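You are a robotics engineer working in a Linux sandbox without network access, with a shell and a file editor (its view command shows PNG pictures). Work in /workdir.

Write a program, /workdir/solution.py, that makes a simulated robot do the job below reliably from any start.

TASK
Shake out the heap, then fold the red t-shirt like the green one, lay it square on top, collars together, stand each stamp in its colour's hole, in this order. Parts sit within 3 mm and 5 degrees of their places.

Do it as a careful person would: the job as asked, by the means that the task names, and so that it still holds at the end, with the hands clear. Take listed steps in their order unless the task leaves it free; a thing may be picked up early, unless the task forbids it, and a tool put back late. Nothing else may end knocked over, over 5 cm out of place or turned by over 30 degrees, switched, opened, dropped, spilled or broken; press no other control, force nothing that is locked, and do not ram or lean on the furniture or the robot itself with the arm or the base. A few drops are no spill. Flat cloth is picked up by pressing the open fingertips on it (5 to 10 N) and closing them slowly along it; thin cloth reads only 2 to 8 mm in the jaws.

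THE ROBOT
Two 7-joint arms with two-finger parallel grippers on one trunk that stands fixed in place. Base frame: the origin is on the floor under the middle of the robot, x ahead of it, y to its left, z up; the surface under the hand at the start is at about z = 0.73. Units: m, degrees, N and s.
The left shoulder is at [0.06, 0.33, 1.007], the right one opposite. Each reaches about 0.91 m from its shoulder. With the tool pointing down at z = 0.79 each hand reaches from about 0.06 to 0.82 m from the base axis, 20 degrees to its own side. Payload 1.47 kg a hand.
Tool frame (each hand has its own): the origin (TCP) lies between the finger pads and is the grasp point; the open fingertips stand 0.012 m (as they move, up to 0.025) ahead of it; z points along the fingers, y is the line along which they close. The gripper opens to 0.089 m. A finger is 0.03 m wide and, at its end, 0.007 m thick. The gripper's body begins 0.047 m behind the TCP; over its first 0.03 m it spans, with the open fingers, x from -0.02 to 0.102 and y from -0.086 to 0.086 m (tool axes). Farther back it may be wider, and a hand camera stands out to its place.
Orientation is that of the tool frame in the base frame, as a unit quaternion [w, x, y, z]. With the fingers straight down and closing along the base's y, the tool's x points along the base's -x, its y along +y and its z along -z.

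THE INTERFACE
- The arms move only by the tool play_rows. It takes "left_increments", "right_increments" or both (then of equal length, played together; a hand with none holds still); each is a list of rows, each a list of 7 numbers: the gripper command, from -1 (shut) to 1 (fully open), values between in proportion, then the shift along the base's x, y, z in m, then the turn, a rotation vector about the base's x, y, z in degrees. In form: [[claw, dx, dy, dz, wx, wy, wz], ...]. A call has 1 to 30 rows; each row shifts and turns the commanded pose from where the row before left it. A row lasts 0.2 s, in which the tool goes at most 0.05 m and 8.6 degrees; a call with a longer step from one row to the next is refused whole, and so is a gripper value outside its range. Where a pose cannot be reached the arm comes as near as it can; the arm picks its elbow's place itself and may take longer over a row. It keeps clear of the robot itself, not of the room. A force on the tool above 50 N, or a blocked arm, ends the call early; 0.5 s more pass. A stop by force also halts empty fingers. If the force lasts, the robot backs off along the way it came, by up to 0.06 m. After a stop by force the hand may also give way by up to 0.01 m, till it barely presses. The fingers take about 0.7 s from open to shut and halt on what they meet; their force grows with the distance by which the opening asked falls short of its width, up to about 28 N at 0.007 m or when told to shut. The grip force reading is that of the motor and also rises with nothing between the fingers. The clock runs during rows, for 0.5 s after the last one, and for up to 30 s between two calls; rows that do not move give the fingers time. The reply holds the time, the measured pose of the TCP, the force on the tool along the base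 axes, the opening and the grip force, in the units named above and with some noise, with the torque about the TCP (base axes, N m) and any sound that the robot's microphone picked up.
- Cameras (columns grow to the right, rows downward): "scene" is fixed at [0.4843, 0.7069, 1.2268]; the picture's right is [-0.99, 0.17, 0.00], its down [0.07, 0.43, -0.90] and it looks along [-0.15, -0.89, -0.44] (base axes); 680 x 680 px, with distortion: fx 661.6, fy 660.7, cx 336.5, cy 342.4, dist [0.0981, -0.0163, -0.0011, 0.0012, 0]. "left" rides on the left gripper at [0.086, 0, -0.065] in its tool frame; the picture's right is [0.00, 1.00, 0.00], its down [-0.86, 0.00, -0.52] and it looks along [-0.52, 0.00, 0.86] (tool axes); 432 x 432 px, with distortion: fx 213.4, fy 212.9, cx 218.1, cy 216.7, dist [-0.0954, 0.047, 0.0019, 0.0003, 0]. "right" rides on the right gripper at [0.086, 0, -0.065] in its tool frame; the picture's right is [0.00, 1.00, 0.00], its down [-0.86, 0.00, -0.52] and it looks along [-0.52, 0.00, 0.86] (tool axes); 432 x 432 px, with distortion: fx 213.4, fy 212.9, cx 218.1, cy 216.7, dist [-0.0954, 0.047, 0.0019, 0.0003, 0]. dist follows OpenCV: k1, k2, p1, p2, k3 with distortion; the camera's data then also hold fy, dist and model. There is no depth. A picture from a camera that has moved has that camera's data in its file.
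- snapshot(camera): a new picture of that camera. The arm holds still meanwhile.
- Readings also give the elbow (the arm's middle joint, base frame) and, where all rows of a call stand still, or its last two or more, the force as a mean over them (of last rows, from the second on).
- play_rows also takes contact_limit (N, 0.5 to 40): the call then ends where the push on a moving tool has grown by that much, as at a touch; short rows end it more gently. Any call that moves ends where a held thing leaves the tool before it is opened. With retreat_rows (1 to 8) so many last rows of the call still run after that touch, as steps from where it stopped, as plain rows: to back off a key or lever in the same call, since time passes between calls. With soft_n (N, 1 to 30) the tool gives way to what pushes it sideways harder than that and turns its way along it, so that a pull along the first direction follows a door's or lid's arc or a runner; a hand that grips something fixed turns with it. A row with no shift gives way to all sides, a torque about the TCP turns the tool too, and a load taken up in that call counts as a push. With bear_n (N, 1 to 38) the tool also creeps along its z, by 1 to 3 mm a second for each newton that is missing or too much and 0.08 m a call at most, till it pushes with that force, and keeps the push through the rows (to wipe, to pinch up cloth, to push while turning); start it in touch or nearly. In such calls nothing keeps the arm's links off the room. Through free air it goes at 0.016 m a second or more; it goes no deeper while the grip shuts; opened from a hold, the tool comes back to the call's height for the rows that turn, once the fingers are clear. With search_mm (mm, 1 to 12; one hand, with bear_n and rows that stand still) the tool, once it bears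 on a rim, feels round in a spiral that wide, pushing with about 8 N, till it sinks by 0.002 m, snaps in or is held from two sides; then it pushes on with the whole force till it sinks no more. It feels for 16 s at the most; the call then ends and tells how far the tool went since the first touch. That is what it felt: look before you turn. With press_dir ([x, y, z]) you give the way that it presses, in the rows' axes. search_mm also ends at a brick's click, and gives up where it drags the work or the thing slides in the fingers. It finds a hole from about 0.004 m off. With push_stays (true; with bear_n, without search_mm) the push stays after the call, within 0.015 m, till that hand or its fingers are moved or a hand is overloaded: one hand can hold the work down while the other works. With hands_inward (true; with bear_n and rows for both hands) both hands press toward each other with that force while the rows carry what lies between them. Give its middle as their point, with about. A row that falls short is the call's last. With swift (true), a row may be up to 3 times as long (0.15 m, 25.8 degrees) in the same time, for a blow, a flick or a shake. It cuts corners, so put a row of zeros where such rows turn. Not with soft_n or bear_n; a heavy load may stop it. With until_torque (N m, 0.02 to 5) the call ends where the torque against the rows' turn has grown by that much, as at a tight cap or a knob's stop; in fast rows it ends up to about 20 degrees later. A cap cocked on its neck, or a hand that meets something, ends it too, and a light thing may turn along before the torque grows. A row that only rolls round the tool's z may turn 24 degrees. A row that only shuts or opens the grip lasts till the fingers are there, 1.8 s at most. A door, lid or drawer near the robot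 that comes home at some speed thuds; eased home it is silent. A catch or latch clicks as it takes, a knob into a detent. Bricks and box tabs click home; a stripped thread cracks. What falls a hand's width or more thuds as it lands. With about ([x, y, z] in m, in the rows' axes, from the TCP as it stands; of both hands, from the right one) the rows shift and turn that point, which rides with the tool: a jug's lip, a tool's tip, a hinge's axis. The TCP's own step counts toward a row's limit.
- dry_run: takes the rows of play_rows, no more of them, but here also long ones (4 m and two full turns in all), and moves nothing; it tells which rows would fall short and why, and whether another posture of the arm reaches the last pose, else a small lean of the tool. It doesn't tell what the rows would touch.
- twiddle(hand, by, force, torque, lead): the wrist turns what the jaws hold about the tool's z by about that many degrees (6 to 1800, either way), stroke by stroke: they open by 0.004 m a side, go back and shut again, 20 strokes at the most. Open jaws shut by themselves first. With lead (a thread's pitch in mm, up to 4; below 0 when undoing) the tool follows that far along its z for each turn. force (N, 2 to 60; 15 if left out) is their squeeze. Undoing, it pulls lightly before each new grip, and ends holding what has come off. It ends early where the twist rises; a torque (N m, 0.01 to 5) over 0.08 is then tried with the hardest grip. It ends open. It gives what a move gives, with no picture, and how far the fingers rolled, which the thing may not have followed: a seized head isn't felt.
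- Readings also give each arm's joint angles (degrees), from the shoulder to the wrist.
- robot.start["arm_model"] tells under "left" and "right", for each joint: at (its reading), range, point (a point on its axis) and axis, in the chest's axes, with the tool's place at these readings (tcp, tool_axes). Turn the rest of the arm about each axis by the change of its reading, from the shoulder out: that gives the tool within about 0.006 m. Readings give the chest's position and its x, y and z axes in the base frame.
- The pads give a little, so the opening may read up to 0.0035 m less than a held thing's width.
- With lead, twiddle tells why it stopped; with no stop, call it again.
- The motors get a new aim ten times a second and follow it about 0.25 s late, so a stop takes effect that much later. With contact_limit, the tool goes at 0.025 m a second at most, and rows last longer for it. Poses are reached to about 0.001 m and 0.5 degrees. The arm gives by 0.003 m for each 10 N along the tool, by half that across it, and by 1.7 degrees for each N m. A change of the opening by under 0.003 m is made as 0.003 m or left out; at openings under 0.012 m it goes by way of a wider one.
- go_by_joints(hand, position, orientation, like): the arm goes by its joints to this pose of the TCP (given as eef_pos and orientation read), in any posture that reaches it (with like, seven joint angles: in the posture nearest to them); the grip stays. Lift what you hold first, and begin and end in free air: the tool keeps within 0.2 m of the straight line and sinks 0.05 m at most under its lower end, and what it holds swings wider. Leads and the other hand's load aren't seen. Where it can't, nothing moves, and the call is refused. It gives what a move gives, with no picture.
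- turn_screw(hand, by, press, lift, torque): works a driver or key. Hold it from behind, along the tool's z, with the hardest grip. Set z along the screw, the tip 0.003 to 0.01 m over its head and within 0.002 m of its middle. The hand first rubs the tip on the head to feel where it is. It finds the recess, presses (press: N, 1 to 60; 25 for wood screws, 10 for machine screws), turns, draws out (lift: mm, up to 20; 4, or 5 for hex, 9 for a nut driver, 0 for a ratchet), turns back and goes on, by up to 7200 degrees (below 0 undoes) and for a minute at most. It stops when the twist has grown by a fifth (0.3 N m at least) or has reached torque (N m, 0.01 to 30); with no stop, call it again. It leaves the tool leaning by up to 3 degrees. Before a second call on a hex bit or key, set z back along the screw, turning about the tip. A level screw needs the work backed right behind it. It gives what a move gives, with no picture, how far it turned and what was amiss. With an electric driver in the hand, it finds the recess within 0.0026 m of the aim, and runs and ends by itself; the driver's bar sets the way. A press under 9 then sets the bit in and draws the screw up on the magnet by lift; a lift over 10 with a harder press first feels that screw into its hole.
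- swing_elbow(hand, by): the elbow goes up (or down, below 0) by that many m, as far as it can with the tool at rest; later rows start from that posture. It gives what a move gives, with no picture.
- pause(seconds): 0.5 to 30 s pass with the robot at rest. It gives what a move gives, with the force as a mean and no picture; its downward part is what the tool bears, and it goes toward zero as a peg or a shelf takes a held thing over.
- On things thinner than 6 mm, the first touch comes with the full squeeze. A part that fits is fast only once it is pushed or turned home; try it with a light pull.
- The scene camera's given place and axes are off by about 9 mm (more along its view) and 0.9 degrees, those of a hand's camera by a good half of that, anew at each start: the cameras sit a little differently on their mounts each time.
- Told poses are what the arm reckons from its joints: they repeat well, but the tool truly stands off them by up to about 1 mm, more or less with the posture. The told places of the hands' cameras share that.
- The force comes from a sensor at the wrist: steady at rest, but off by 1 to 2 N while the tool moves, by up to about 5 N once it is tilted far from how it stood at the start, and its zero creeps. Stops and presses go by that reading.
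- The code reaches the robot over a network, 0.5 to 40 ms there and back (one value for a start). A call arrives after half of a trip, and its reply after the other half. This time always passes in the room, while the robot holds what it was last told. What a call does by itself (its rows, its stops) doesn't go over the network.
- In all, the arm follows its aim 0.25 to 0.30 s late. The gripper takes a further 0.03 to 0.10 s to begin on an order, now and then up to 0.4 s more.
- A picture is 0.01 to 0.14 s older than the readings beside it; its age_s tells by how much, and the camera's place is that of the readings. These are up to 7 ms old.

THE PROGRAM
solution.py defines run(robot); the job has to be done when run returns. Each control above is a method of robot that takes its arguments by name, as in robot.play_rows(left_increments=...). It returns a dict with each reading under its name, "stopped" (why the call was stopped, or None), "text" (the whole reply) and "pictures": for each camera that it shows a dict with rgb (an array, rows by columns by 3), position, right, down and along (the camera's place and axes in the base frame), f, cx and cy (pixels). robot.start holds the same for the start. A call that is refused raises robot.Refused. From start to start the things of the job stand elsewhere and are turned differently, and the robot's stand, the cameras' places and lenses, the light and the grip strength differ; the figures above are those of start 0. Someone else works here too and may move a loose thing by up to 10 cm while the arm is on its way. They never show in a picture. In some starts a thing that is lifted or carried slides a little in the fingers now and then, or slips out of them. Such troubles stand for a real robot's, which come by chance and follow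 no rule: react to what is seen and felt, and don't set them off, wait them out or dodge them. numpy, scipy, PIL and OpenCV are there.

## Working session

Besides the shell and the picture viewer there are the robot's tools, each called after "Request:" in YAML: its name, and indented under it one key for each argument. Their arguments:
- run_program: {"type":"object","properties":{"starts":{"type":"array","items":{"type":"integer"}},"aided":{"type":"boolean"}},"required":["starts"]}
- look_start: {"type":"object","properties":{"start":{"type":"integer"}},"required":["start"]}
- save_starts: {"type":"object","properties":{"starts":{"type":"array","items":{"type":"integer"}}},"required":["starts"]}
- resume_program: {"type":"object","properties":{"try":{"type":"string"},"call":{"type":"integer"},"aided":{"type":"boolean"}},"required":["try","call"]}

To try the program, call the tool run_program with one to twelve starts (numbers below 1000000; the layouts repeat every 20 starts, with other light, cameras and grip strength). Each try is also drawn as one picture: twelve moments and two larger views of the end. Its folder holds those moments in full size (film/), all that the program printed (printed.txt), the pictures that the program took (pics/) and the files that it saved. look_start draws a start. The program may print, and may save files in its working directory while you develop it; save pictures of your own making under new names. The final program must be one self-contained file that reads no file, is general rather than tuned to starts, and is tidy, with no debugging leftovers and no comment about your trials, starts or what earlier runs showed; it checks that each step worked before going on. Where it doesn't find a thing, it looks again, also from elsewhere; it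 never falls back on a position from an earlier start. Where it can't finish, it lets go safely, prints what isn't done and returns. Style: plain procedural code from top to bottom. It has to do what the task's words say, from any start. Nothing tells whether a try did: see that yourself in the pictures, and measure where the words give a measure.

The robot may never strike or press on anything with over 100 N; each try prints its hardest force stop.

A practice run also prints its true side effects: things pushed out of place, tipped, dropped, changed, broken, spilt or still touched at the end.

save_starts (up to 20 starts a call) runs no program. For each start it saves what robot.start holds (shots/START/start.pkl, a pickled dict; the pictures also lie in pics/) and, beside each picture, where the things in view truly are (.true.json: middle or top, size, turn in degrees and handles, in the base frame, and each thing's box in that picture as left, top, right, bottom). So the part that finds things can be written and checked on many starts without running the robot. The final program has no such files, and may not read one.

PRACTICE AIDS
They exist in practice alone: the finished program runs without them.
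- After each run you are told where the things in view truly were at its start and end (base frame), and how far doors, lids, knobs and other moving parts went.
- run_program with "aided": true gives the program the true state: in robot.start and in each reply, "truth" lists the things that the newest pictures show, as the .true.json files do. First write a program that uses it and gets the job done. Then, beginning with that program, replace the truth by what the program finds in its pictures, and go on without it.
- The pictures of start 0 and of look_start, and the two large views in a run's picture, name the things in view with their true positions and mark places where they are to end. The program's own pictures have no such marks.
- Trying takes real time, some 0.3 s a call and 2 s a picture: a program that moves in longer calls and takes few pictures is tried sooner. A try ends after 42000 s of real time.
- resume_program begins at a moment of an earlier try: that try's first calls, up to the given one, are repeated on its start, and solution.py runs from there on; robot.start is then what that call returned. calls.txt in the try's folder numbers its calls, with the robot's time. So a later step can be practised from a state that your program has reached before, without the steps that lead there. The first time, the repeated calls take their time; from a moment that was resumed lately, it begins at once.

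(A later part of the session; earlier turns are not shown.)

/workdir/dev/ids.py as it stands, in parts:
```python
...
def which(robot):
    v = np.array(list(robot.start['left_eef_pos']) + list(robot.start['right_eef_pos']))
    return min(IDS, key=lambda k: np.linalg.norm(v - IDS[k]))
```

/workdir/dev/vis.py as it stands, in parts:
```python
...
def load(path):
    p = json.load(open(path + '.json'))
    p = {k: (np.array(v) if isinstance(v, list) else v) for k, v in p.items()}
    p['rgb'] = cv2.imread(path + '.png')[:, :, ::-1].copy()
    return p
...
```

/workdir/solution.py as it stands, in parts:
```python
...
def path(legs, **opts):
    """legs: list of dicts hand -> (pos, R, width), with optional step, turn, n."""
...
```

View /workdir/tmp/a.png

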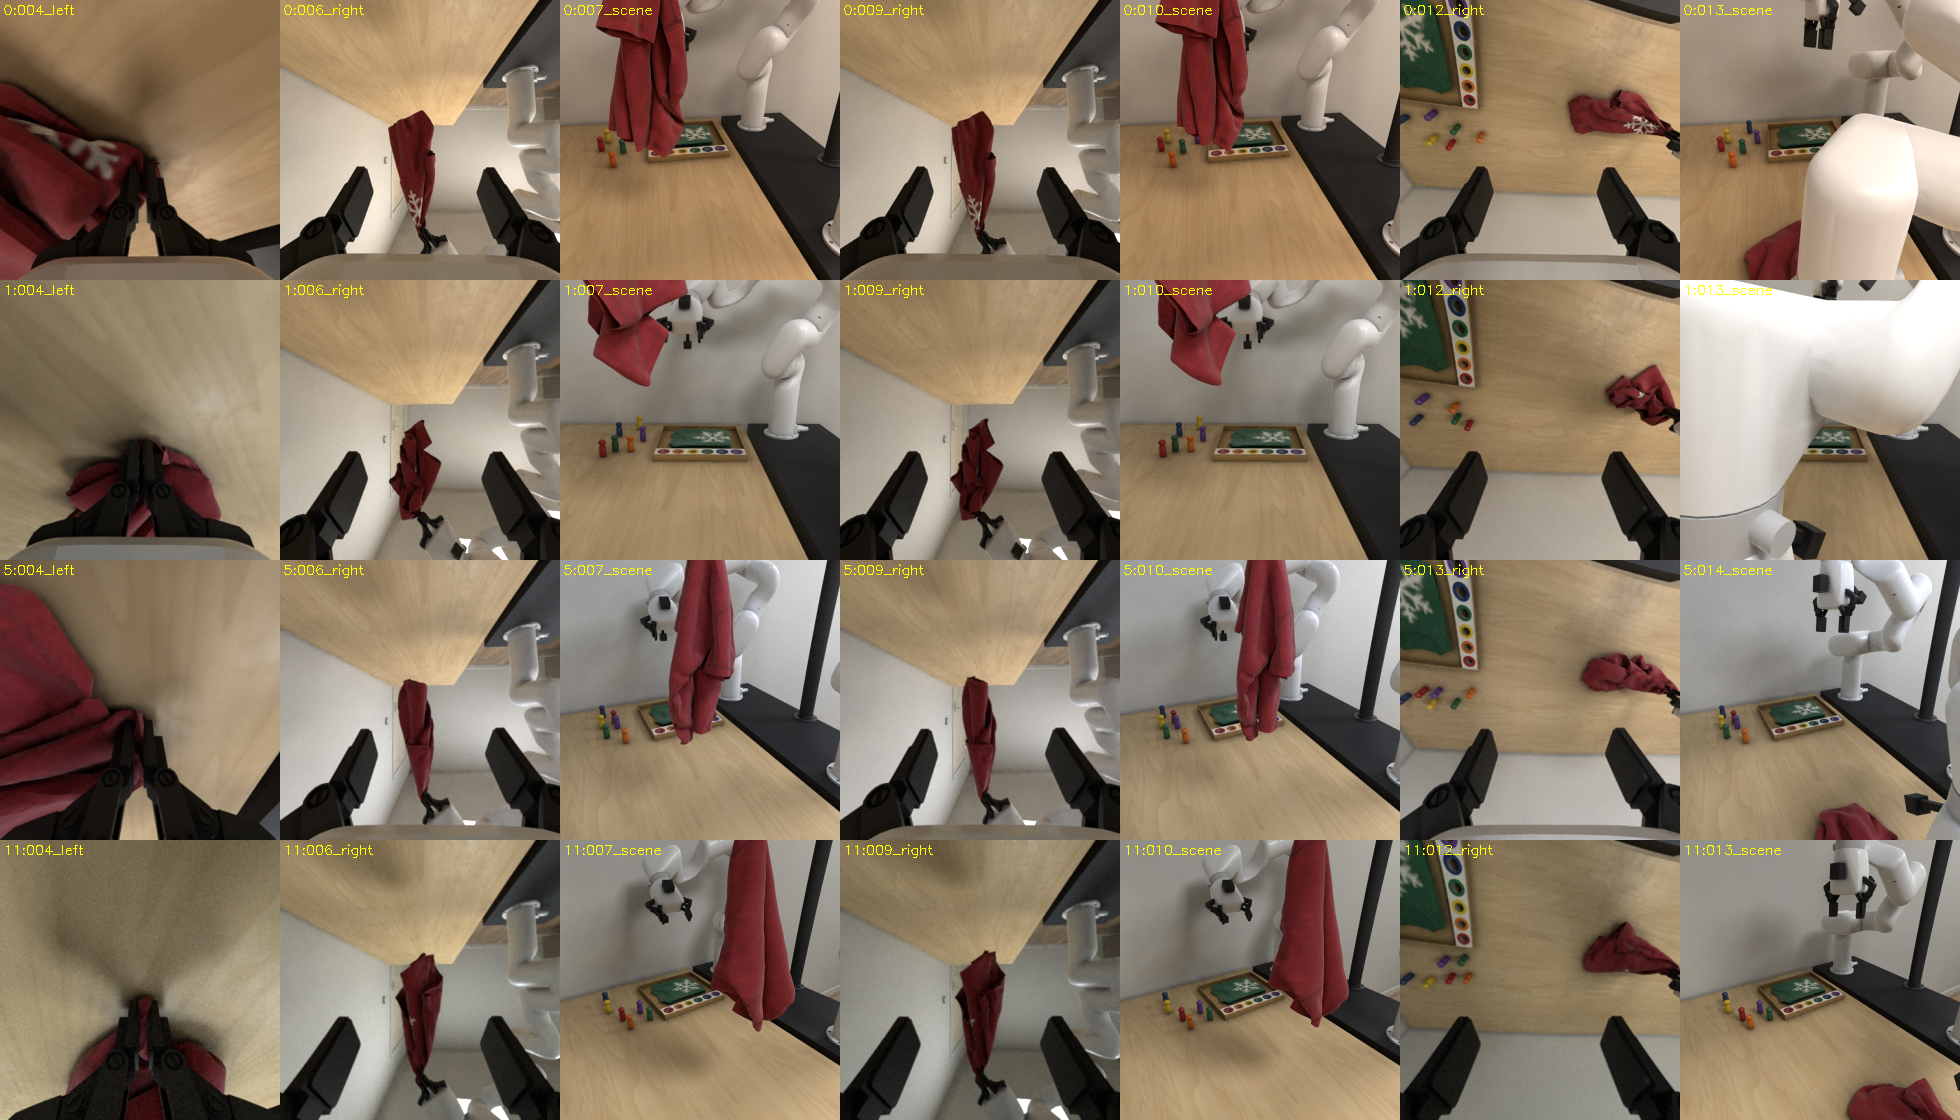

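```bash
cd /workdir; cat > dev/base.py <<'EOF'
import time
import numpy as np
import cv2
from scipy.spatial.transform import Rotation as Rot
np.set_printoptions(precision=4, suppress=True, linewidth=220)
S = {}
DOWN = np.array([[-1.0, 0, 0], [0, 1, 0], [0, 0, -1]])
HANDS = ('left', 'right')
SHOULDER = {'left': np.array([0.06, 0.33, 1.007]), 'right': np.array([0.06, -0.33, 1.007])}
TABLE = 0.73

def log(*a):
    with open('log.txt', 'a') as f:
        print(*a, file=f)

def unit(v):
    return np.asarray(v, float) / max(np.linalg.norm(v), 1e-9)

def angle(v):
    return float(np.degrees(np.arctan2(v[1], v[0])))

def heading(a):
    return np.array([np.cos(np.radians(a)), np.sin(np.radians(a))])

def frame(s):
    return Rot.from_rotvec([s[5], -s[4], 0], degrees=True).as_matrix() @ Rot.from_euler('z', s[3], degrees=True).as_matrix() @ DOWN

def pose(h):
    r = S['r']
    w, x, y, z = r[h + '_orientation']
    return np.array(r[h + '_eef_pos'], float), Rot.from_quat([x, y, z, w]).as_matrix()

def measured(h, yaw, width):
    p, R = pose(h)
    z = R[:, 2]
    lean = unit(z[:2]) * np.degrees(np.arccos(np.clip(-z[2], -1, 1)))
    flat = Rot.from_rotvec([lean[1], -lean[0], 0], degrees=True).as_matrix().T @ R
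    a = angle(-flat[:2, 0])
    return np.array([*p, yaw + (a - yaw + 180) % 360 - 180, *lean, width])

def begin(robot):
    S['robot'] = robot
    S['r'] = robot.start
    S['aim'] = {h: measured(h, 10 if abs(pose(h)[1][0, 0] + 1) < 0.01 else 180, robot.start[h + '_width'] if robot.start[h + '_width'] > 0.015 else 0.0) for h in HANDS}
    S['t0'] = time.time()
    S['n'] = 0

def call(name, **kw):
    t = time.time(); t0 = S['r']['t']
    r = getattr(S['robot'], name)(**kw)
    S['n'] += 1
    if 't' in r:
        S['r'] = r
        n = max([len(v) for k, v in kw.items() if k.endswith('increments')] + [0])
        log('#%d %s n=%d t=%.1f dt=%.1f real=%.0f' % (S['n'], name, n, r['t'], r['t'] - t0, time.time() - t),
            *[f"| {h[0]} {np.array(r[h+'_eef_pos'])} w={r[h+'_width']} F={r[h+'_force']} J={np.round(r[h+'_joint angles']).astype(int).tolist()}" for h in HANDS])
        for line in r['text'].split('\n'):
            if not line.startswith(('t:', 'left_', 'right_', 'chest', 'left joints allow', 'right joints allow')):
                log('   >', line)
    return r

def at(xy=None, z=None, yaw=None, lean=None, width=None):
    s = np.full(7, np.nan)
    for i, v in ((slice(0, 2), xy), (2, z), (3, yaw), (slice(4, 6), lean), (6, width)):
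        if v is not None:
            s[i] = v
    return s

def go(*legs, **opts):
    hands = [h for h in HANDS if any(h in leg for leg in legs)]
    track = {h: [S['aim'][h]] for h in hands}
    for leg in legs:
        a = {h: track[h][-1] for h in hands}
        b = {h: np.where(np.isnan(leg[h]), a[h], leg[h]) if h in leg else a[h] for h in hands}
        need = max(max(np.linalg.norm((b[h] - a[h])[:3]) / leg.get('step', 0.049), np.linalg.norm((b[h] - a[h])[3:6]) / leg.get('turn', 7.8)) for h in hands)
        n = max(leg.get('rows', 1), int(np.ceil(need)))
        for h in hands:
            for i in range(1, n + 1):
                s = a[h] + (b[h] - a[h]) * i / n
                if not leg.get('ramp'):
                    s[6] = b[h][6]
                track[h].append(s)
    total = len(track[hands[0]]) - 1
    for i in range(0, total, 30):
        j = min(i + 30, total)
        rows = {h + '_increments': [[float(np.clip(b[6] / 0.0444 - 1, -1, 1)), *(b - a)[:3].tolist(), *Rot.from_matrix(frame(b) @ frame(a).T).as_rotvec(degrees=True).tolist()]
                                    for a, b in zip(track[h][i:j], track[h][i + 1:j + 1])] for h in hands}
        r = call('play_rows', **rows, **opts)
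        short = bool(r['stopped']) or 'out of reach' in r['text']
        for h in hands:
            s = track[h][j]
            if short:
                s = min(track[h][i:j + 1][::-1], key=lambda s: np.linalg.norm(s[:3] - pose(h)[0]) + 0.1 * np.linalg.norm(frame(s) - pose(h)[1]))
                s = measured(h, s[3], s[6])
            S['aim'][h] = s
        if short:
            return False
    return True

def reach_lean(h, xy, z, least=0.0):
    d = np.asarray(xy) - SHOULDER[h][:2]
    for t in np.arange(least, 76, 1.0):
        c, s = heading(t)
        if np.hypot(np.linalg.norm(d) - 0.076 * c - 0.247 * s, z + 0.247 * c - 0.076 * s - SHOULDER[h][2]) < 0.615:
            break
    return unit(d) * t

def free_yaw(h, xy, closing, bias=0.0):
    mid = angle(np.asarray(xy) - SHOULDER[h][:2]) + 180 + bias
    return mid + (closing - 90 - mid + 90) % 180 - 90

def snap(cam, tag=''):
    r = call('snapshot', camera=cam)
    for th in r.get('truth', []):
        if th['name'] == 'red t-shirt':
            S['true'] = th
    log('#%d SNAP' % S['n'], cam, tag, {k: S['true'][k] for k in ('lies_open', 'own_corners', 'neck', 'top_z')} if 'true' in S else '')
    return r['pictures'][cam]

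def project(p, X):
    d = np.asarray(X, float) - p['position']
    z = d @ p['along']
    x, y = d @ p['right'] / z, d @ p['down'] / z
    k1, k2, p1, p2, k3 = p['dist']
    r2 = x * x + y * y
    g = 1 + r2 * (k1 + r2 * (k2 + r2 * k3))
    u = p['cx'] + p['f'] * (x * g + 2 * p1 * x * y + p2 * (r2 + 2 * x * x))
    v = p['cy'] + p['fy'] * (y * g + p1 * (r2 + 2 * y * y) + 2 * p2 * x * y)
    bad = (z <= 0.01) | (r2 > 3.0)
    return np.stack([np.where(bad, -1e4, u), np.where(bad, -1e4, v)], -1)

RES = 0.002
GX, GY = np.meshgrid(np.arange(0.1, 1.0, RES), np.arange(-0.1, 0.7, RES), indexing='ij')

def red_top(p, z=0.734):
    uv = project(p, np.stack([GX, GY, np.full_like(GX, z)], -1)).astype(np.float32)
    im = cv2.remap(cv2.GaussianBlur(p['rgb'], (0, 0), 0.7), uv[..., 0], uv[..., 1], cv2.INTER_LINEAR).astype(np.float32)
    m = ((im[..., 0] > 2.0 * im[..., 1]) & (im[..., 0] > 14)).astype(np.uint8)
    m = cv2.morphologyEx(m, cv2.MORPH_CLOSE, np.ones((7, 7), np.uint8))
    c = max(cv2.findContours(m, cv2.RETR_EXTERNAL, cv2.CHAIN_APPROX_NONE)[0], key=cv2.contourArea)[:, 0]
    m = np.zeros_like(m); cv2.fillPoly(m, [c], 1)
    return m, np.stack([GX[c[:, 1], c[:, 0]], GY[c[:, 1], c[:, 0]]], -1)

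def ready():
    go(dict(left=at([0.42, 0.28], 1.12), right=at([0.42, -0.18], 1.12)))
    go(dict(left=at(yaw=200), right=at(yaw=200), turn=22))
    for h in HANDS:
        call('swing_elbow', hand=h, by=0.3)
        S['aim'][h] = measured(h, 200, 0.0888)
EOF
cat > dev/e3.py <<'EOF'

def inward(m, p, radius=0.035):
    near = (m > 0) & (np.hypot(GX - p[0], GY - p[1]) < radius)
    return unit(np.array([GX[near].mean(), GY[near].mean()]) - p)

def pinch(grips, others={}):
    above, low, shut, up = dict(others), {}, {}, {}
    for h, (g, closing) in grips.items():
        yaw = free_yaw(h, g, closing)
        lean = reach_lean(h, g, 0.80)
        side = heading(closing + 90)
        lean = side * np.clip((lean @ side) * 1.3, -35, 35)
        t = np.radians(np.linalg.norm(lean))
        tip = g - unit(lean) * 0.024 * np.sin(t)
        z = TABLE + 0.024 * np.cos(t) + 0.012 * np.sin(t)
        above[h] = at(tip, 0.83, yaw, lean, S['open'])
        low[h] = at(z=z + 0.001)
        shut[h] = at(z=z + 0.003, width=0.0)
        up[h] = at(z=z + 0.04)
    go(above, {h: at(z=0.785) for h in grips}, dict(low, rows=2), dict(rows=1), dict(shut, rows=S['ramp'], ramp=True), dict(rows=2))
    go(up)
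    return all(S['r'][h + '_width'] > 0.001 for h in grips)

def hold(h, xy, z, yaw=None):
    return at(xy, z, yaw, reach_lean(h, xy, z))

def view(h, xy, z=1.12):
    d = np.asarray(xy) - SHOULDER[h][:2]
    return at(xy, z, angle(d) + 180, unit(d) * 25, 0.0888)

def one_hand(h):
    o = 'right' if h == 'left' else 'left'
    sgn = 1 if h == 'left' else -1
    top = np.array([0.42, 0.2 if h == 'left' else 0.12])
    yaw = free_yaw(h, top, 90) if h == 'left' else 230
    park = at([0.42, -0.2], 1.1, 230, [0, 10]) if o == 'right' else at([0.42, 0.5], 1.1, 190, [10, 0])
    go({h: at(z=0.9), o: at(z=max(0.9, S['aim'][o][2]))}, {h: hold(h, top, 1.27, yaw), o: park})
    go({h: at(z=1.33), 'step': 0.14}, {}, {h: at(z=1.22), 'step': 0.14}, {}, {h: at(z=1.33), 'step': 0.14}, {}, {h: at(z=1.22), 'step': 0.14}, swift=True)
    snap('scene', 'hang')
    if h == 'left':
        go({h: hold(h, [0.42, 0.03], 1.17), o: at([0.42, -0.25])}, {h: at([0.42, 0.50], 0.775, None, [0, 0]), o: view(o, [0.45, 0.1])})
    else:
        go({h: hold(h, [0.40, 0.37], 1.19), o: at([0.45, 0.62])}, {h: at([0.40, -0.04], 0.79, None, [0, 15]), o: view(o, [0.50, 0.33])})
    m, c = red_top(snap(o, 'rope'))
    d = np.linalg.norm(c - S['aim'][h][:2], axis=1)
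    tip = c[np.argmax(d)]
    log('tip', tip, 'length', d.max())
    return m, tip, d.max()

def two_hands(width, direction):
    mid = np.array([0.47, 0.17])
    a, b = S['aim']['left'], S['aim']['right']
    turn = (90 - angle(a[:2] - b[:2]) + 180) % 360 - 180
    half = np.linalg.norm(a[:2] - b[:2]) / 2
    legs = [{h: at(z=0.88) for h in HANDS}]
    k = max(2, int(abs(turn) / 30) + 1)
    for i in range(1, k + 1):
        f = i / k
        c = (a[:2] + b[:2]) / 2 * (1 - f) + mid * f
        d = heading(90 - turn * (1 - f)) * (half * (1 - f) + max(width / 2, half) * f)
        legs.append({h: hold(h, c + s * d, 0.88 + 0.35 * f, S['aim'][h][3] + turn * f) for h, s in (('left', 1), ('right', -1))})
    go(*legs)
    snap('scene', 'before stretch')
    go({'left': at([0.47, 0.17 + 0.26]), 'right': at([0.47, 0.17 - 0.26]), 'step': 0.01}, contact_limit=3.0)
    log('STRETCH', np.linalg.norm(pose('left')[0] - pose('right')[0]), S['r']['left_force'], S['r']['right_force'])
    ys = {h: S['aim'][h][1] - s * 0.002 for h, s in (('left', 1), ('right', -1))}
    both = lambda x, z, **kw: dict({h: at([x, ys[h]], z) for h in HANDS}, **kw)
    go(both(0.47, 1.29, step=0.14), {}, both(0.47, 1.19, step=0.14), {}, both(0.47, 1.29, step=0.14), {}, both(0.47, 1.19, step=0.14), swift=True)
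    snap('scene', 'hang2'); snap('left', 'hang2')
    x0, x1 = (0.23, 0.68) if direction > 0 else (0.72, 0.25)
    lay = lambda x, z, **kw: dict({h: hold(h, [x, ys[h]], z) for h in HANDS}, **kw)
    go(lay(x0, 1.13), lay(x1 - direction * 0.07, 0.79), lay(x1, 0.768))
    go({h: at(width=0.04) for h in HANDS}, {h: at(z=0.85) for h in HANDS}, dict(left=view('left', [0.55, 0.2], 1.13), right=at([0.42, -0.2], 1.05, 230, [0, 10])))
    return red_top(snap('left', 'laid'))

def free_tests():
    ready()
    for name, rows in (('updown', [0.1, -0.1] * 3), ('updown0', [0.1, 0, -0.1, 0] * 3), ('small', [0.05, -0.05] * 4), ('two', [0.07, 0.07, -0.07, -0.07] * 2), ('long', [0.14, 0, 0, -0.14, 0, 0])):
        for ax in (2, 0):
            log('SWIFT', name, ax)
            call('play_rows', left_increments=[[1] + [v * (i == ax) for i in range(3)] + [0, 0, 0] for v in rows], swift=True)
    log('SWIFT wrist')
    call('play_rows', left_increments=[[1, 0, 0, 0, 0, v, 0] for v in [20, -20] * 3], swift=True)
    log('plain')
    call('play_rows', left_increments=[[1, 0, 0, v, 0, 0, 0] for v in [0.05, -0.05] * 4])
    go(dict(left=at([0.42, 0.45])))
    for s in (view('right', [0.45, -0.2], 1.1), at([0.42, -0.15], 0.92, 200, [20, 0]), at([0.36, -0.15], 0.92, 270, [0, 0]), at([0.36, -0.12], 0.92, 130, [0, 0]),
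              at([0.27, -0.123], 0.84, 180, [0, 0]), at([0.47, -0.123], 0.84, 180, [0, 0]), at([0.65, -0.25], 0.95, 180, [15, 0]), at([0.61, -0.211], 0.85, 180, [0, 0]), at([0.61, -0.211], 0.85, 270, [0, 0])):
        go(dict(right=s))
        snap('right')

def run(robot):
    begin(robot)
    k = which(robot)
    log('layout', k, time.time())
    if k == 3:
        return free_tests()
    S['ramp'] = (1, 2, 3)[k % 3]
    S['open'] = 0.045
    m, c = red_top(robot.start['pictures']['left'])
    ready()
    mid = np.array([GX[m > 0].mean(), GY[m > 0].mean()])
    tip = c[np.argmax(np.linalg.norm(c - mid, axis=1))]
    n = inward(m, tip)
    pinch({'left': (tip + n * 0.012, angle(n))})
    m, tip, length = one_hand('left')
    n = inward(m, tip)
    pinch({'right': (tip + n * 0.012, angle(n) + 90 * (k % 2))}, {'left': at(width=0.06)})
    m, tip, length = one_hand('right')
    n = inward(m, tip)
    pinch({'left': (tip + n * 0.015, 0)})
    m, c = two_hands(length - 0.03, -1)
    last = None
    for rnd in range(2):
        own = np.array(S['true']['own_corners'])[:, :2]
        gap = np.array([np.linalg.norm(c - p, axis=1).min() for p in own])
        pairs = [(0, 1), (2, 3), (1, 2), (0, 3)]
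        cost = [max(gap[i], gap[j], 0.012) + 0.001 * q + (0.02 if (i, j) == last else 0) + (np.linalg.norm(own[i] - own[j]) < 0.15) for q, (i, j) in enumerate(pairs)]
        last = pairs[int(np.argmin(cost))]
        pts = [c[np.argmin(np.linalg.norm(c - own[i], axis=1))] for i in last]
        pts.sort(key=lambda p: np.linalg.norm(p - SHOULDER['right'][:2]))
        log('PAIR', last, gap, pts)
        closing = angle(pts[1] - pts[0]) + 90
        pinch({h: (p + inward(m, p) * 0.018, closing) for h, p in zip(('right', 'left'), pts)})
        m, c = two_hands({(0, 1): 0.22, (2, 3): 0.36}.get(last, 0.22), 1 if rnd else -1)
    log('total', time.time() - S['t0'])
EOF
cat dev/base.py dev/ids.py dev/e3.py > solution.py
cat > dev/fake.py <<'EOF'
"""Kinematic stand-in for the robot: checks row limits and code paths only."""
import pickle, numpy as np, copy
from scipy.spatial.transform import Rotation as Rot
class Refused(Exception): pass
class Fake:
    Refused = Refused
    def __init__(s, k, pic=None):
        s.start = pickle.load(open(f'/workdir/shots/{k}/start.pkl', 'rb')); s.r = {a: copy.deepcopy(b) for a, b in s.start.items() if a != 'pictures'}; s.pic = pic; s.track = []
    def play_rows(s, left_increments=None, right_increments=None, swift=False, **kw):
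        r = s.r = copy.deepcopy(s.r); n = 0
        for h, rows in (('left', left_increments), ('right', right_increments)):
            if not rows: continue
            assert 1 <= len(rows) <= 30; n = len(rows)
            w, x, y, z = r[h + '_orientation']; R = Rot.from_quat([x, y, z, w]); p = np.array(r[h + '_eef_pos'], float)
            for row in rows:
                f = 3 if swift else 1
                roll = np.linalg.norm(np.cross(row[4:], R.as_matrix()[:, 2])) < 0.5 and np.linalg.norm(row[1:4]) < 1e-3
                assert np.linalg.norm(row[1:4]) <= 0.05 * f and np.linalg.norm(row[4:]) <= (24 if roll and not swift else 8.6 * f) and -1 <= row[0] <= 1, row
                p = p + row[1:4]; R = Rot.from_rotvec(row[4:], degrees=True) * R
            x, y, z, w = R.as_quat(); r[h + '_orientation'] = [w, x, y, z]; r[h + '_eef_pos'] = p.tolist(); r[h + '_width'] = max((rows[-1][0] + 1) * 0.0444, 0.005)
        r['t'] += 0.2 * n + 0.5; r['text'] = ''
        return r
    def swing_elbow(s, **k): return s.r
    def pause(s, **k): return s.r
    def snapshot(s, camera):
        return dict(pictures={camera: s.start['pictures']['left']}, truth=[dict(name='red t-shirt', lies_open=0, own_corners=[[.35, .1, .73], [.5, .25, .73], [.35, .25, .73], [.5, .1, .73]], neck=0, top_z=0)])
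EOF
cd tmp; rm -f log.txt; python3 -c "
import sys; sys.path[:0]=['/workdir','/workdir/dev']
import solution, fake
for k in (3,0): solution.run(fake.Fake(k))
"; tail -3 log.txt | cut -c1-200
```

```text
   > 
#51 SNAP left laid {'lies_open': 0, 'own_corners': [[0.35, 0.1, 0.73], [0.5, 0.25, 0.73], [0.35, 0.25, 0.73], [0.5, 0.1, 0.73]], 'neck': 0, 'top_z': 0}
total 0.18986940383911133
```

Request:
run_program:
  starts: [0,1,2,4,5,6,11,13,15,16,17,3]
  aided: true

```text
start 0: the program ran to its end; ended at 98 s after 51 calls; force stops 0; side effects: none; picture: runs/005_start0/film.png
truly, at the start (base frame, m): red t-shirt middle [0.429, 0.168, 0.758], its own corners (two of the hem, then the upper outer ends) [[0.465, 0.223, 0.732], [0.373, 0.222, 0.732], [0.338, 0.201, 0.731], [0.52, 0.186, 0.731]], the middle of its top edge [0.379, 0.08, 0.732], 20% lying open; red peg stamp middle [0.68, -0.219, 0.758], turned -70.0 degrees; orange peg stamp middle [0.627, -0.098, 0.758], turned -68.0 degrees; yellow peg stamp middle [0.665, -0.285, 0.758], turned -101.0 degrees; green peg stamp middle [0.601, -0.187, 0.758], turned -107.0 degrees; blue peg stamp middle [0.586, -0.362, 0.758], turned -116.0 degrees; purple peg stamp middle [0.552, -0.259, 0.758], turned -94.0 degrees; folded green t-shirt middle [0.367, -0.268, 0.744], turned -91.0 degrees; gift tray middle [0.367, -0.245, 0.742], turned -90.0 degrees
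truly, at the end (base frame, m): red t-shirt middle [0.572, 0.257, 0.74], its own corners (two of the hem, then the upper outer ends) [[0.727, 0.043, 0.736], [0.703, 0.292, 0.733], [0.456, 0.356, 0.731], [0.63, 0.295, 0.741]], the middle of its top edge [0.431, 0.323, 0.732], 44% lying open; red peg stamp middle [0.68, -0.219, 0.758], turned -70.0 degrees; orange peg stamp middle [0.627, -0.098, 0.758], turned -68.0 degrees; yellow peg stamp middle [0.665, -0.285, 0.758], turned -101.0 degrees; green peg stamp middle [0.601, -0.187, 0.758], turned -107.0 degrees; blue peg stamp middle [0.586, -0.362, 0.758], turned -116.0 degrees; purple peg stamp middle [0.552, -0.259, 0.758], turned -94.0 degrees; gift tray middle [0.367, -0.245, 0.742], turned -90.0 degrees; folded green t-shirt middle [0.367, -0.268, 0.744], turned -91.0 degrees

start 1: the program ran to its end; ended at 110 s after 51 calls; force stops 0; side effects: none; picture: runs/005_start1/film.png
truly, at the start (base frame, m): red t-shirt middle [0.419, 0.15, 0.758], its own corners (two of the hem, then the upper outer ends) [[0.406, 0.085, 0.732], [0.491, 0.122, 0.732], [0.515, 0.154, 0.731], [0.341, 0.099, 0.731]], the middle of its top edge [0.431, 0.251, 0.732], 20% lying open; red peg stamp middle [0.674, -0.138, 0.758], turned -116.0 degrees; orange peg stamp middle [0.596, -0.18, 0.758], turned -115.0 degrees; yellow peg stamp middle [0.611, -0.41, 0.758], turned -53.0 degrees; green peg stamp middle [0.647, -0.181, 0.758], turned -102.0 degrees; blue peg stamp middle [0.67, -0.327, 0.758], turned -118.0 degrees; purple peg stamp middle [0.574, -0.279, 0.758], turned -124.0 degrees; folded green t-shirt middle [0.367, -0.268, 0.744], turned -91.0 degrees; gift tray middle [0.367, -0.245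, 0.742], turned -90.0 degrees
truly, at the end (base frame, m): red t-shirt middle [0.594, 0.152, 0.736], its own corners (two of the hem, then the upper outer ends) [[0.396, -0.005, 0.732], [0.387, 0.311, 0.741], [0.68, 0.397, 0.746], [0.694, -0.071, 0.748]], the middle of its top edge [0.606, 0.156, 0.736], 72% lying open; red peg stamp middle [0.674, -0.138, 0.758], turned -116.0 degrees; orange peg stamp middle [0.596, -0.18, 0.758], turned -115.0 degrees; yellow peg stamp middle [0.611, -0.41, 0.758], turned -53.0 degrees; green peg stamp middle [0.647, -0.181, 0.758], turned -102.0 degrees; blue peg stamp middle [0.67, -0.327, 0.758], turned -118.0 degrees; purple peg stamp middle [0.574, -0.279, 0.758], turned -124.0 degrees; gift tray middle [0.367, -0.245, 0.742], turned -90.0 degrees; folded green t-shirt middle [0.367, -0.268, 0.744], turned -91.0 degrees

start 2: the program ran to its end; ended at 127 s after 51 calls; force stops 0; side effects: none; picture: runs/005_start2/film.png
truly, at the start (base frame, m): red t-shirt middle [0.431, 0.154, 0.758], its own corners (two of the hem, then the upper outer ends) [[0.489, 0.124, 0.732], [0.478, 0.215, 0.732], [0.454, 0.248, 0.731], [0.458, 0.065, 0.731]], the middle of its top edge [0.337, 0.194, 0.732], 20% lying open; red peg stamp middle [0.644, -0.242, 0.758], turned -57.0 degrees; orange peg stamp middle [0.686, -0.157, 0.758], turned -102.0 degrees; yellow peg stamp middle [0.659, -0.292, 0.758], turned -124.0 degrees; green peg stamp middle [0.598, -0.227, 0.758], turned -54.0 degrees; blue peg stamp middle [0.578, -0.345, 0.758], turned -60.0 degrees; purple peg stamp middle [0.608, -0.128, 0.758], turned -67.0 degrees; folded green t-shirt middle [0.367, -0.268, 0.744], turned -91.0 degrees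; gift tray middle [0.367, -0.245, 0.742], turned -90.0 degrees
truly, at the end (base frame, m): red t-shirt middle [0.499, 0.168, 0.737], its own corners (two of the hem, then the upper outer ends) [[0.699, 0.027, 0.75], [0.7, 0.309, 0.74], [0.454, 0.246, 0.731], [0.355, -0.03, 0.733]], the middle of its top edge [0.313, 0.201, 0.734], 72% lying open; red peg stamp middle [0.644, -0.242, 0.758], turned -57.0 degrees; orange peg stamp middle [0.686, -0.157, 0.758], turned -102.0 degrees; yellow peg stamp middle [0.659, -0.292, 0.758], turned -124.0 degrees; green peg stamp middle [0.598, -0.227, 0.758], turned -54.0 degrees; blue peg stamp middle [0.578, -0.345, 0.758], turned -60.0 degrees; purple peg stamp middle [0.608, -0.128, 0.758], turned -67.0 degrees; gift tray middle [0.368, -0.248, 0.742], turned -89.0 degrees; folded green t-shirt middle [0.368, -0.271, 0.744], turned -91.0 degrees

start 4: the program ran to its end; ended at 119 s after 51 calls; force stops 0; side effects: none; picture: runs/005_start4/film.png
truly, at the start (base frame, m): red t-shirt middle [0.432, 0.164, 0.758], its own corners (two of the hem, then the upper outer ends) [[0.492, 0.191, 0.732], [0.413, 0.238, 0.732], [0.373, 0.239, 0.731], [0.519, 0.129, 0.731]], the middle of its top edge [0.343, 0.115, 0.732], 20% lying open; red peg stamp middle [0.636, -0.302, 0.758], turned -106.0 degrees; orange peg stamp middle [0.608, -0.185, 0.758], turned -75.0 degrees; yellow peg stamp middle [0.623, -0.356, 0.758], turned -76.0 degrees; green peg stamp middle [0.58, -0.127, 0.758], turned -65.0 degrees; blue peg stamp middle [0.579, -0.309, 0.758], turned -61.0 degrees; purple peg stamp middle [0.684, -0.109, 0.758], turned -106.0 degrees; folded green t-shirt middle [0.367, -0.268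, 0.744], turned -91.0 degrees; gift tray middle [0.367, -0.245, 0.742], turned -90.0 degrees
truly, at the end (base frame, m): red t-shirt middle [0.441, 0.417, 0.747], its own corners (two of the hem, then the upper outer ends) [[0.399, 0.381, 0.732], [0.539, 0.336, 0.757], [0.248, 0.431, 0.757], [0.478, 0.423, 0.732]], the middle of its top edge [0.417, 0.532, 0.733], 37% lying open; red peg stamp middle [0.636, -0.302, 0.758], turned -106.0 degrees; orange peg stamp middle [0.608, -0.185, 0.758], turned -75.0 degrees; yellow peg stamp middle [0.623, -0.356, 0.758], turned -76.0 degrees; green peg stamp middle [0.58, -0.127, 0.758], turned -65.0 degrees; blue peg stamp middle [0.579, -0.309, 0.758], turned -61.0 degrees; purple peg stamp middle [0.684, -0.109, 0.758], turned -106.0 degrees; gift tray middle [0.338, -0.237, 0.742], turned -87.0 degrees

start 5: the program ran to its end; ended at 133 s after 52 calls; force stops 3, the hardest at 102 N; side effects: none; picture: runs/005_start5/film.png
truly, at the start (base frame, m): red t-shirt middle [0.438, 0.165, 0.757], its own corners (two of the hem, then the upper outer ends) [[0.446, 0.172, 0.731], [0.389, 0.158, 0.731], [0.35, 0.149, 0.732], [0.527, 0.186, 0.731]], the middle of its top edge [0.338, 0.204, 0.733], 24% lying open; red peg stamp middle [0.622, -0.308, 0.758], turned -60.0 degrees; orange peg stamp middle [0.607, -0.135, 0.758], turned -109.0 degrees; yellow peg stamp middle [0.672, -0.285, 0.758], turned -65.0 degrees; green peg stamp middle [0.663, -0.197, 0.758], turned -120.0 degrees; blue peg stamp middle [0.659, -0.378, 0.758], turned -113.0 degrees; purple peg stamp middle [0.618, -0.256, 0.758], turned -79.0 degrees; folded green t-shirt middle [0.367, -0.268, 0.744], turned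 -91.0 degrees; gift tray middle [0.367, -0.245, 0.742], turned -90.0 degrees
truly, at the end (base frame, m): red t-shirt middle [0.452, 0.064, 0.761], its own corners (two of the hem, then the upper outer ends) [[0.456, 0.162, 0.732], [0.504, 0.045, 0.731], [0.492, -0.032, 0.766], [0.473, 0.102, 0.731]], the middle of its top edge [0.387, 0.085, 0.732], 20% lying open; red peg stamp middle [0.622, -0.308, 0.758], turned -60.0 degrees; orange peg stamp middle [0.607, -0.135, 0.758], turned -109.0 degrees; yellow peg stamp middle [0.672, -0.285, 0.758], turned -65.0 degrees; green peg stamp middle [0.663, -0.197, 0.758], turned -120.0 degrees; blue peg stamp middle [0.659, -0.378, 0.758], turned -113.0 degrees; purple peg stamp middle [0.618, -0.256, 0.758], turned -79.0 degrees; folded green t-shirt middle [0.347, -0.261, 0.744], turned -90.0 degrees; gift tray middle [0.346, -0.237, 0.742], turned -89.0 degrees

start 6: the program ran to its end; ended at 96 s after 51 calls; force stops 0; side effects: none; picture: runs/005_start6/film.png
truly, at the start (base frame, m): red t-shirt middle [0.413, 0.166, 0.758], its own corners (two of the hem, then the upper outer ends) [[0.356, 0.199, 0.732], [0.364, 0.107, 0.732], [0.387, 0.074, 0.731], [0.39, 0.256, 0.731]], the middle of its top edge [0.505, 0.122, 0.732], 20% lying open; red peg stamp middle [0.667, -0.193, 0.758], turned -106.0 degrees; orange peg stamp middle [0.581, -0.105, 0.758], turned -109.0 degrees; yellow peg stamp middle [0.623, -0.354, 0.758], turned -78.0 degrees; green peg stamp middle [0.642, -0.127, 0.758], turned -74.0 degrees; blue peg stamp middle [0.581, -0.297, 0.758], turned -112.0 degrees; purple peg stamp middle [0.543, -0.234, 0.758], turned -88.0 degrees; folded green t-shirt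 middle [0.367, -0.268, 0.744], turned -91.0 degrees; gift tray middle [0.367, -0.245, 0.742], turned -90.0 degrees
truly, at the end (base frame, m): red t-shirt middle [0.466, 0.11, 0.746], its own corners (two of the hem, then the upper outer ends) [[0.441, 0.34, 0.734], [0.544, 0.18, 0.744], [0.39, -0.062, 0.732], [0.469, 0.205, 0.731]], the middle of its top edge [0.48, -0.007, 0.732], 34% lying open; red peg stamp middle [0.667, -0.193, 0.758], turned -106.0 degrees; orange peg stamp middle [0.581, -0.105, 0.758], turned -109.0 degrees; yellow peg stamp middle [0.623, -0.354, 0.758], turned -78.0 degrees; green peg stamp middle [0.642, -0.127, 0.758], turned -74.0 degrees; blue peg stamp middle [0.581, -0.297, 0.758], turned -112.0 degrees; purple peg stamp middle [0.543, -0.234, 0.758], turned -88.0 degrees

start 11: the program ran to its end; ended at 134 s after 51 calls; force stops 0; side effects: none; picture: runs/005_start11/film.png
truly, at the start (base frame, m): red t-shirt middle [0.425, 0.143, 0.757], its own corners (two of the hem, then the upper outer ends) [[0.431, 0.135, 0.731], [0.424, 0.193, 0.731], [0.42, 0.233, 0.732], [0.434, 0.052, 0.731]], the middle of its top edge [0.477, 0.237, 0.733], 24% lying open; red peg stamp middle [0.642, -0.193, 0.758], turned -119.0 degrees; orange peg stamp middle [0.634, -0.13, 0.758], turned -114.0 degrees; yellow peg stamp middle [0.673, -0.276, 0.758], turned -63.0 degrees; green peg stamp middle [0.557, -0.136, 0.758], turned -91.0 degrees; blue peg stamp middle [0.663, -0.346, 0.758], turned -88.0 degrees; purple peg stamp middle [0.57, -0.201, 0.758], turned -114.0 degrees; folded green t-shirt middle [0.367, -0.268, 0.744], turned -91.0 degrees; gift tray middle [0.367, -0.245, 0.742], turned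 -90.0 degrees
truly, at the end (base frame, m): red t-shirt middle [0.595, 0.181, 0.735], its own corners (two of the hem, then the upper outer ends) [[0.515, 0.146, 0.74], [0.69, -0.074, 0.745], [0.398, 0.058, 0.733], [0.694, 0.442, 0.744]], the middle of its top edge [0.478, 0.305, 0.732], 66% lying open; red peg stamp middle [0.642, -0.193, 0.758], turned -119.0 degrees; orange peg stamp middle [0.634, -0.13, 0.758], turned -114.0 degrees; yellow peg stamp middle [0.673, -0.276, 0.758], turned -63.0 degrees; green peg stamp middle [0.557, -0.136, 0.758], turned -91.0 degrees; blue peg stamp middle [0.663, -0.346, 0.758], turned -88.0 degrees; purple peg stamp middle [0.57, -0.201, 0.758], turned -114.0 degrees; folded green t-shirt middle [0.367, -0.268, 0.744], turned -91.0 degrees; gift tray middle [0.367, -0.245, 0.742], turned -90.0 degrees

start 13: the program ran to its end; ended at 114 s after 51 calls; force stops 0; side effects: none; picture: runs/005_start13/film.png
truly, at the start (base frame, m): red t-shirt middle [0.438, -0.047, 0.757], its own corners (two of the hem, then the upper outer ends) [[0.448, -0.047, 0.731], [0.396, -0.02, 0.731], [0.361, -0.001, 0.732], [0.519, -0.09, 0.731]], the middle of its top edge [0.388, 0.048, 0.733], 25% lying open; red peg stamp middle [0.674, -0.532, 0.758], turned -102.0 degrees; orange peg stamp middle [0.596, -0.331, 0.758], turned -73.0 degrees; yellow peg stamp middle [0.571, -0.586, 0.758], turned -121.0 degrees; green peg stamp middle [0.662, -0.432, 0.758], turned -88.0 degrees; blue peg stamp middle [0.549, -0.486, 0.758], turned -53.0 degrees; purple peg stamp middle [0.597, -0.478, 0.758], turned -76.0 degrees; folded green t-shirt middle [0.368, -0.468, 0.744], turned -91.0 degrees; gift tray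 middle [0.367, -0.445, 0.742], turned -90.0 degrees
truly, at the end (base frame, m): red t-shirt middle [0.491, 0.179, 0.735], its own corners (two of the hem, then the upper outer ends) [[0.691, 0.327, 0.732], [0.699, 0.005, 0.74], [0.368, -0.043, 0.738], [0.366, 0.353, 0.74]], the middle of its top edge [0.305, 0.207, 0.733], 87% lying open; red peg stamp middle [0.674, -0.532, 0.758], turned -102.0 degrees; orange peg stamp middle [0.596, -0.331, 0.758], turned -73.0 degrees; yellow peg stamp middle [0.571, -0.586, 0.758], turned -121.0 degrees; green peg stamp middle [0.662, -0.432, 0.758], turned -88.0 degrees; blue peg stamp middle [0.549, -0.486, 0.758], turned -53.0 degrees; purple peg stamp middle [0.597, -0.478, 0.758], turned -76.0 degrees; gift tray middle [0.367, -0.445, 0.742], turned -90.0 degrees; folded green t-shirt middle [0.368, -0.468, 0.744], turned -91.0 degrees

start 15: the program ran to its end; ended at 57 s after 51 calls; force stops 3, the hardest at 66 N; side effects: none; picture: runs/005_start15/film.png
truly, at the start (base frame, m): red t-shirt middle [0.415, 0.145, 0.757], its own corners (two of the hem, then the upper outer ends) [[0.414, 0.134, 0.731], [0.443, 0.186, 0.731], [0.463, 0.22, 0.732], [0.369, 0.065, 0.731]], the middle of its top edge [0.511, 0.191, 0.733], 24% lying open; red peg stamp middle [0.648, -0.192, 0.758], turned -68.0 degrees; orange peg stamp middle [0.576, -0.123, 0.758], turned -80.0 degrees; yellow peg stamp middle [0.612, -0.259, 0.758], turned -74.0 degrees; green peg stamp middle [0.601, -0.205, 0.758], turned -81.0 degrees; blue peg stamp middle [0.682, -0.266, 0.758], turned -51.0 degrees; purple peg stamp middle [0.651, -0.144, 0.758], turned -103.0 degrees; folded green t-shirt middle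 [0.367, -0.268, 0.744], turned -91.0 degrees; gift tray middle [0.367, -0.245, 0.742], turned -90.0 degrees
truly, at the end (base frame, m): red t-shirt middle [0.387, 0.009, 0.76], its own corners (two of the hem, then the upper outer ends) [[0.278, -0.027, 0.737], [0.376, 0.072, 0.731], [0.412, 0.018, 0.731], [0.431, -0.076, 0.736]], the middle of its top edge [0.464, -0.03, 0.733], 19% lying open; red peg stamp middle [0.648, -0.192, 0.758], turned -68.0 degrees; orange peg stamp middle [0.576, -0.123, 0.758], turned -80.0 degrees; yellow peg stamp middle [0.612, -0.259, 0.758], turned -74.0 degrees; green peg stamp middle [0.601, -0.205, 0.758], turned -81.0 degrees; purple peg stamp middle [0.651, -0.144, 0.758], turned -103.0 degrees; gift tray middle [0.367, -0.245, 0.742], turned -90.0 degrees; folded green t-shirt middle [0.367, -0.268, 0.744], turned -91.0 degrees

start 16: the program ran to its end; ended at 117 s after 51 calls; force stops 0; side effects: none; picture: runs/005_start16/film.png
truly, at the start (base frame, m): red t-shirt middle [0.406, 0.164, 0.757], its own corners (two of the hem, then the upper outer ends) [[0.395, 0.162, 0.731], [0.451, 0.145, 0.731], [0.489, 0.132, 0.732], [0.318, 0.193, 0.731]], the middle of its top edge [0.47, 0.079, 0.733], 25% lying open; red peg stamp middle [0.65, -0.204, 0.758], turned -104.0 degrees; orange peg stamp middle [0.626, -0.124, 0.758], turned -82.0 degrees; yellow peg stamp middle [0.62, -0.386, 0.758], turned -102.0 degrees; green peg stamp middle [0.545, -0.171, 0.758], turned -102.0 degrees; blue peg stamp middle [0.649, -0.246, 0.758], turned -105.0 degrees; purple peg stamp middle [0.546, -0.091, 0.758], turned -64.0 degrees; folded green t-shirt middle [0.367, -0.268, 0.744], turned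 -91.0 degrees; gift tray middle [0.367, -0.245, 0.742], turned -90.0 degrees
truly, at the end (base frame, m): red t-shirt middle [0.578, 0.189, 0.737], its own corners (two of the hem, then the upper outer ends) [[0.68, -0.025, 0.756], [0.51, -0.035, 0.732], [0.342, 0.263, 0.74], [0.702, 0.327, 0.744]], the middle of its top edge [0.571, 0.369, 0.732], 73% lying open; red peg stamp middle [0.65, -0.204, 0.758], turned -104.0 degrees; orange peg stamp middle [0.626, -0.124, 0.758], turned -82.0 degrees; yellow peg stamp middle [0.62, -0.386, 0.758], turned -102.0 degrees; green peg stamp middle [0.545, -0.171, 0.758], turned -102.0 degrees; blue peg stamp middle [0.649, -0.246, 0.758], turned -105.0 degrees; purple peg stamp middle [0.546, -0.091, 0.758], turned -64.0 degrees; gift tray middle [0.367, -0.245, 0.742], turned -90.0 degrees; folded green t-shirt middle [0.367, -0.268, 0.744], turned -91.0 degrees

start 17: the program ran to its end; ended at 143 s after 51 calls; force stops 0; side effects: none; picture: runs/005_start17/film.png
truly, at the start (base frame, m): red t-shirt middle [0.426, 0.144, 0.757], its own corners (two of the hem, then the upper outer ends) [[0.433, 0.135, 0.731], [0.421, 0.193, 0.731], [0.414, 0.232, 0.732], [0.442, 0.053, 0.731]], the middle of its top edge [0.47, 0.241, 0.733], 24% lying open; red peg stamp middle [0.604, -0.331, 0.758], turned -73.0 degrees; orange peg stamp middle [0.576, -0.109, 0.758], turned -80.0 degrees; yellow peg stamp middle [0.539, -0.425, 0.758], turned -106.0 degrees; green peg stamp middle [0.658, -0.153, 0.758], turned -85.0 degrees; blue peg stamp middle [0.65, -0.314, 0.758], turned -74.0 degrees; purple peg stamp middle [0.624, -0.099, 0.758], turned -59.0 degrees; gift tray middle [0.367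, -0.245, 0.742], turned -90.0 degrees; folded green t-shirt middle [0.367, -0.268, 0.744], turned -91.0 degrees
truly, at the end (base frame, m): red t-shirt middle [0.463, 0.2, 0.742], its own corners (two of the hem, then the upper outer ends) [[0.297, 0.076, 0.732], [0.341, 0.369, 0.732], [0.512, 0.299, 0.753], [0.462, -0.045, 0.739]], the middle of its top edge [0.471, 0.177, 0.736], 52% lying open; red peg stamp middle [0.604, -0.331, 0.758], turned -73.0 degrees; orange peg stamp middle [0.576, -0.109, 0.758], turned -80.0 degrees; yellow peg stamp middle [0.539, -0.425, 0.758], turned -106.0 degrees; green peg stamp middle [0.658, -0.153, 0.758], turned -85.0 degrees; blue peg stamp middle [0.65, -0.314, 0.758], turned -74.0 degrees; purple peg stamp middle [0.624, -0.099, 0.758], turned -59.0 degrees; gift tray middle [0.367, -0.245, 0.742], turned -90.0 degrees; folded green t-shirt middle [0.367, -0.268, 0.744], turned -91.0 degrees

start 3: the program ran to its end; ended at 56 s after 35 calls; force stops 0; side effects: none; picture: runs/005_start3/film.png
truly, at the start (base frame, m): red t-shirt middle [0.426, 0.15, 0.758], its own corners (two of the hem, then the upper outer ends) [[0.455, 0.091, 0.732], [0.5, 0.171, 0.732], [0.5, 0.211, 0.731], [0.394, 0.062, 0.731]], the middle of its top edge [0.375, 0.238, 0.732], 20% lying open; red peg stamp middle [0.61, -0.211, 0.758], turned -121.0 degrees; orange peg stamp middle [0.632, -0.151, 0.758], turned -101.0 degrees; yellow peg stamp middle [0.666, -0.366, 0.758], turned -96.0 degrees; green peg stamp middle [0.634, -0.105, 0.758], turned -56.0 degrees; blue peg stamp middle [0.66, -0.218, 0.758], turned -57.0 degrees; purple peg stamp middle [0.549, -0.267, 0.758], turned -120.0 degrees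; folded green t-shirt middle [0.367, -0.268, 0.744], turned -91.0 degrees; gift tray middle [0.367, -0.245, 0.742], turned -90.0 degrees
truly, at the end (base frame, m): red t-shirt middle [0.426, 0.15, 0.758], its own corners (two of the hem, then the upper outer ends) [[0.455, 0.091, 0.732], [0.5, 0.171, 0.732], [0.5, 0.211, 0.731], [0.394, 0.062, 0.731]], the middle of its top edge [0.375, 0.238, 0.732], 20% lying open; red peg stamp middle [0.61, -0.211, 0.758], turned -121.0 degrees; orange peg stamp middle [0.632, -0.151, 0.758], turned -101.0 degrees; yellow peg stamp middle [0.666, -0.366, 0.758], turned -96.0 degrees; green peg stamp middle [0.634, -0.105, 0.758], turned -56.0 degrees; blue peg stamp middle [0.66, -0.218, 0.758], turned -57.0 degrees; purple peg stamp middle [0.549, -0.267, 0.758], turned -120.0 degrees; gift tray middle [0.367, -0.245, 0.742], turned -90.0 degrees; folded green t-shirt middle [0.367, -0.268, 0.744], turned -91.0 degrees
```

```bash
cd /workdir; for d in runs/005*; do echo == $d $(grep -E "^total" $d/log.txt); done; ls runs/005_start0; grep -E "SWIFT|plain|dt=" runs/005_start3/log.txt | cut -c1-60 | head -32 | paste -s -d' ' 
```

```text
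== runs/005_start0 total 2584.2548797130585
== runs/005_start1 total 2615.190950155258
== runs/005_start11 total 3202.6217212677
== runs/005_start13 total 2567.521253824234
== runs/005_start15 total 401.1264703273773
== runs/005_start16 total 2686.072364807129
== runs/005_start17 total 3458.8343546390533
== runs/005_start2 total 2988.012184381485
== runs/005_start3
== runs/005_start4 total 2187.1598508358
== runs/005_start5 total 3215.5915553569794
== runs/005_start6 total 2276.89066529274
calls.txt
film
film.png
log.txt
pics
printed.txt
solution.py
#1 play_rows n=5 t=1.6 dt=1.6 real=2 | l [0.4201 0.28   1.11 #2 play_rows n=10 t=4.4 dt=2.8 real=3 | l [0.4202 0.2801 1.1 #3 swing_elbow n=0 t=5.2 dt=0.8 real=1 | l [0.4203 0.2801 1. #4 swing_elbow n=0 t=6.4 dt=1.2 real=1 | l [0.4203 0.2801 1. SWIFT updown 2 #5 play_rows n=6 t=8.3 dt=1.9 real=1 | l [0.4198 0.2798 1.12 SWIFT updown 0 #6 play_rows n=6 t=10.1 dt=1.8 real=1 | l [0.4203 0.2801 1.1 SWIFT updown0 2 #7 play_rows n=12 t=13.1 dt=3.0 real=2 | l [0.4198 0.28   1. SWIFT updown0 0 #8 play_rows n=12 t=16.2 dt=3.1 real=3 | l [0.4201 0.2792 1. SWIFT small 2 #9 play_rows n=8 t=18.5 dt=2.3 real=1 | l [0.4207 0.2797 1.1 SWIFT small 0 #10 play_rows n=8 t=20.7 dt=2.2 real=2 | l [0.4205 0.2799 1. SWIFT two 2 #11 play_rows n=8 t=23.0 dt=2.3 real=1 | l [0.4202 0.2796 1. SWIFT two 0 #12 play_rows n=8 t=25.3 dt=2.3 real=2 | l [0.4197 0.2799 1. SWIFT long 2 #13 play_rows n=6 t=27.3 dt=2.0 real=2 | l [0.4202 0.2797 1. SWIFT long 0 #14 play_rows n=6 t=29.2 dt=1.9 real=1 | l [0.4202 0.2794 1. SWIFT wrist #15 play_rows n=6 t=31.9 dt=2.7 real=2 | l [0.4203 0.2798 1. plain #16 play_rows n=8 t=34.9 dt=3.0 real=3 | l [0.4199 0.2803 1. #17 play_rows n=4 t=37.1 dt=2.2 real=2 | l [0.4203 0.4485 1. #18 play_rows n=4 t=38.5 dt=1.4 real=1 | l [0.4202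 0.4486 1. #20 play_rows n=4 t=39.8 dt=1.3 real=1 | l [0.4202 0.4487 1. #22 play_rows n=10 t=42.4 dt=2.6 real=2 | l [0.4202 0.4486 1
```

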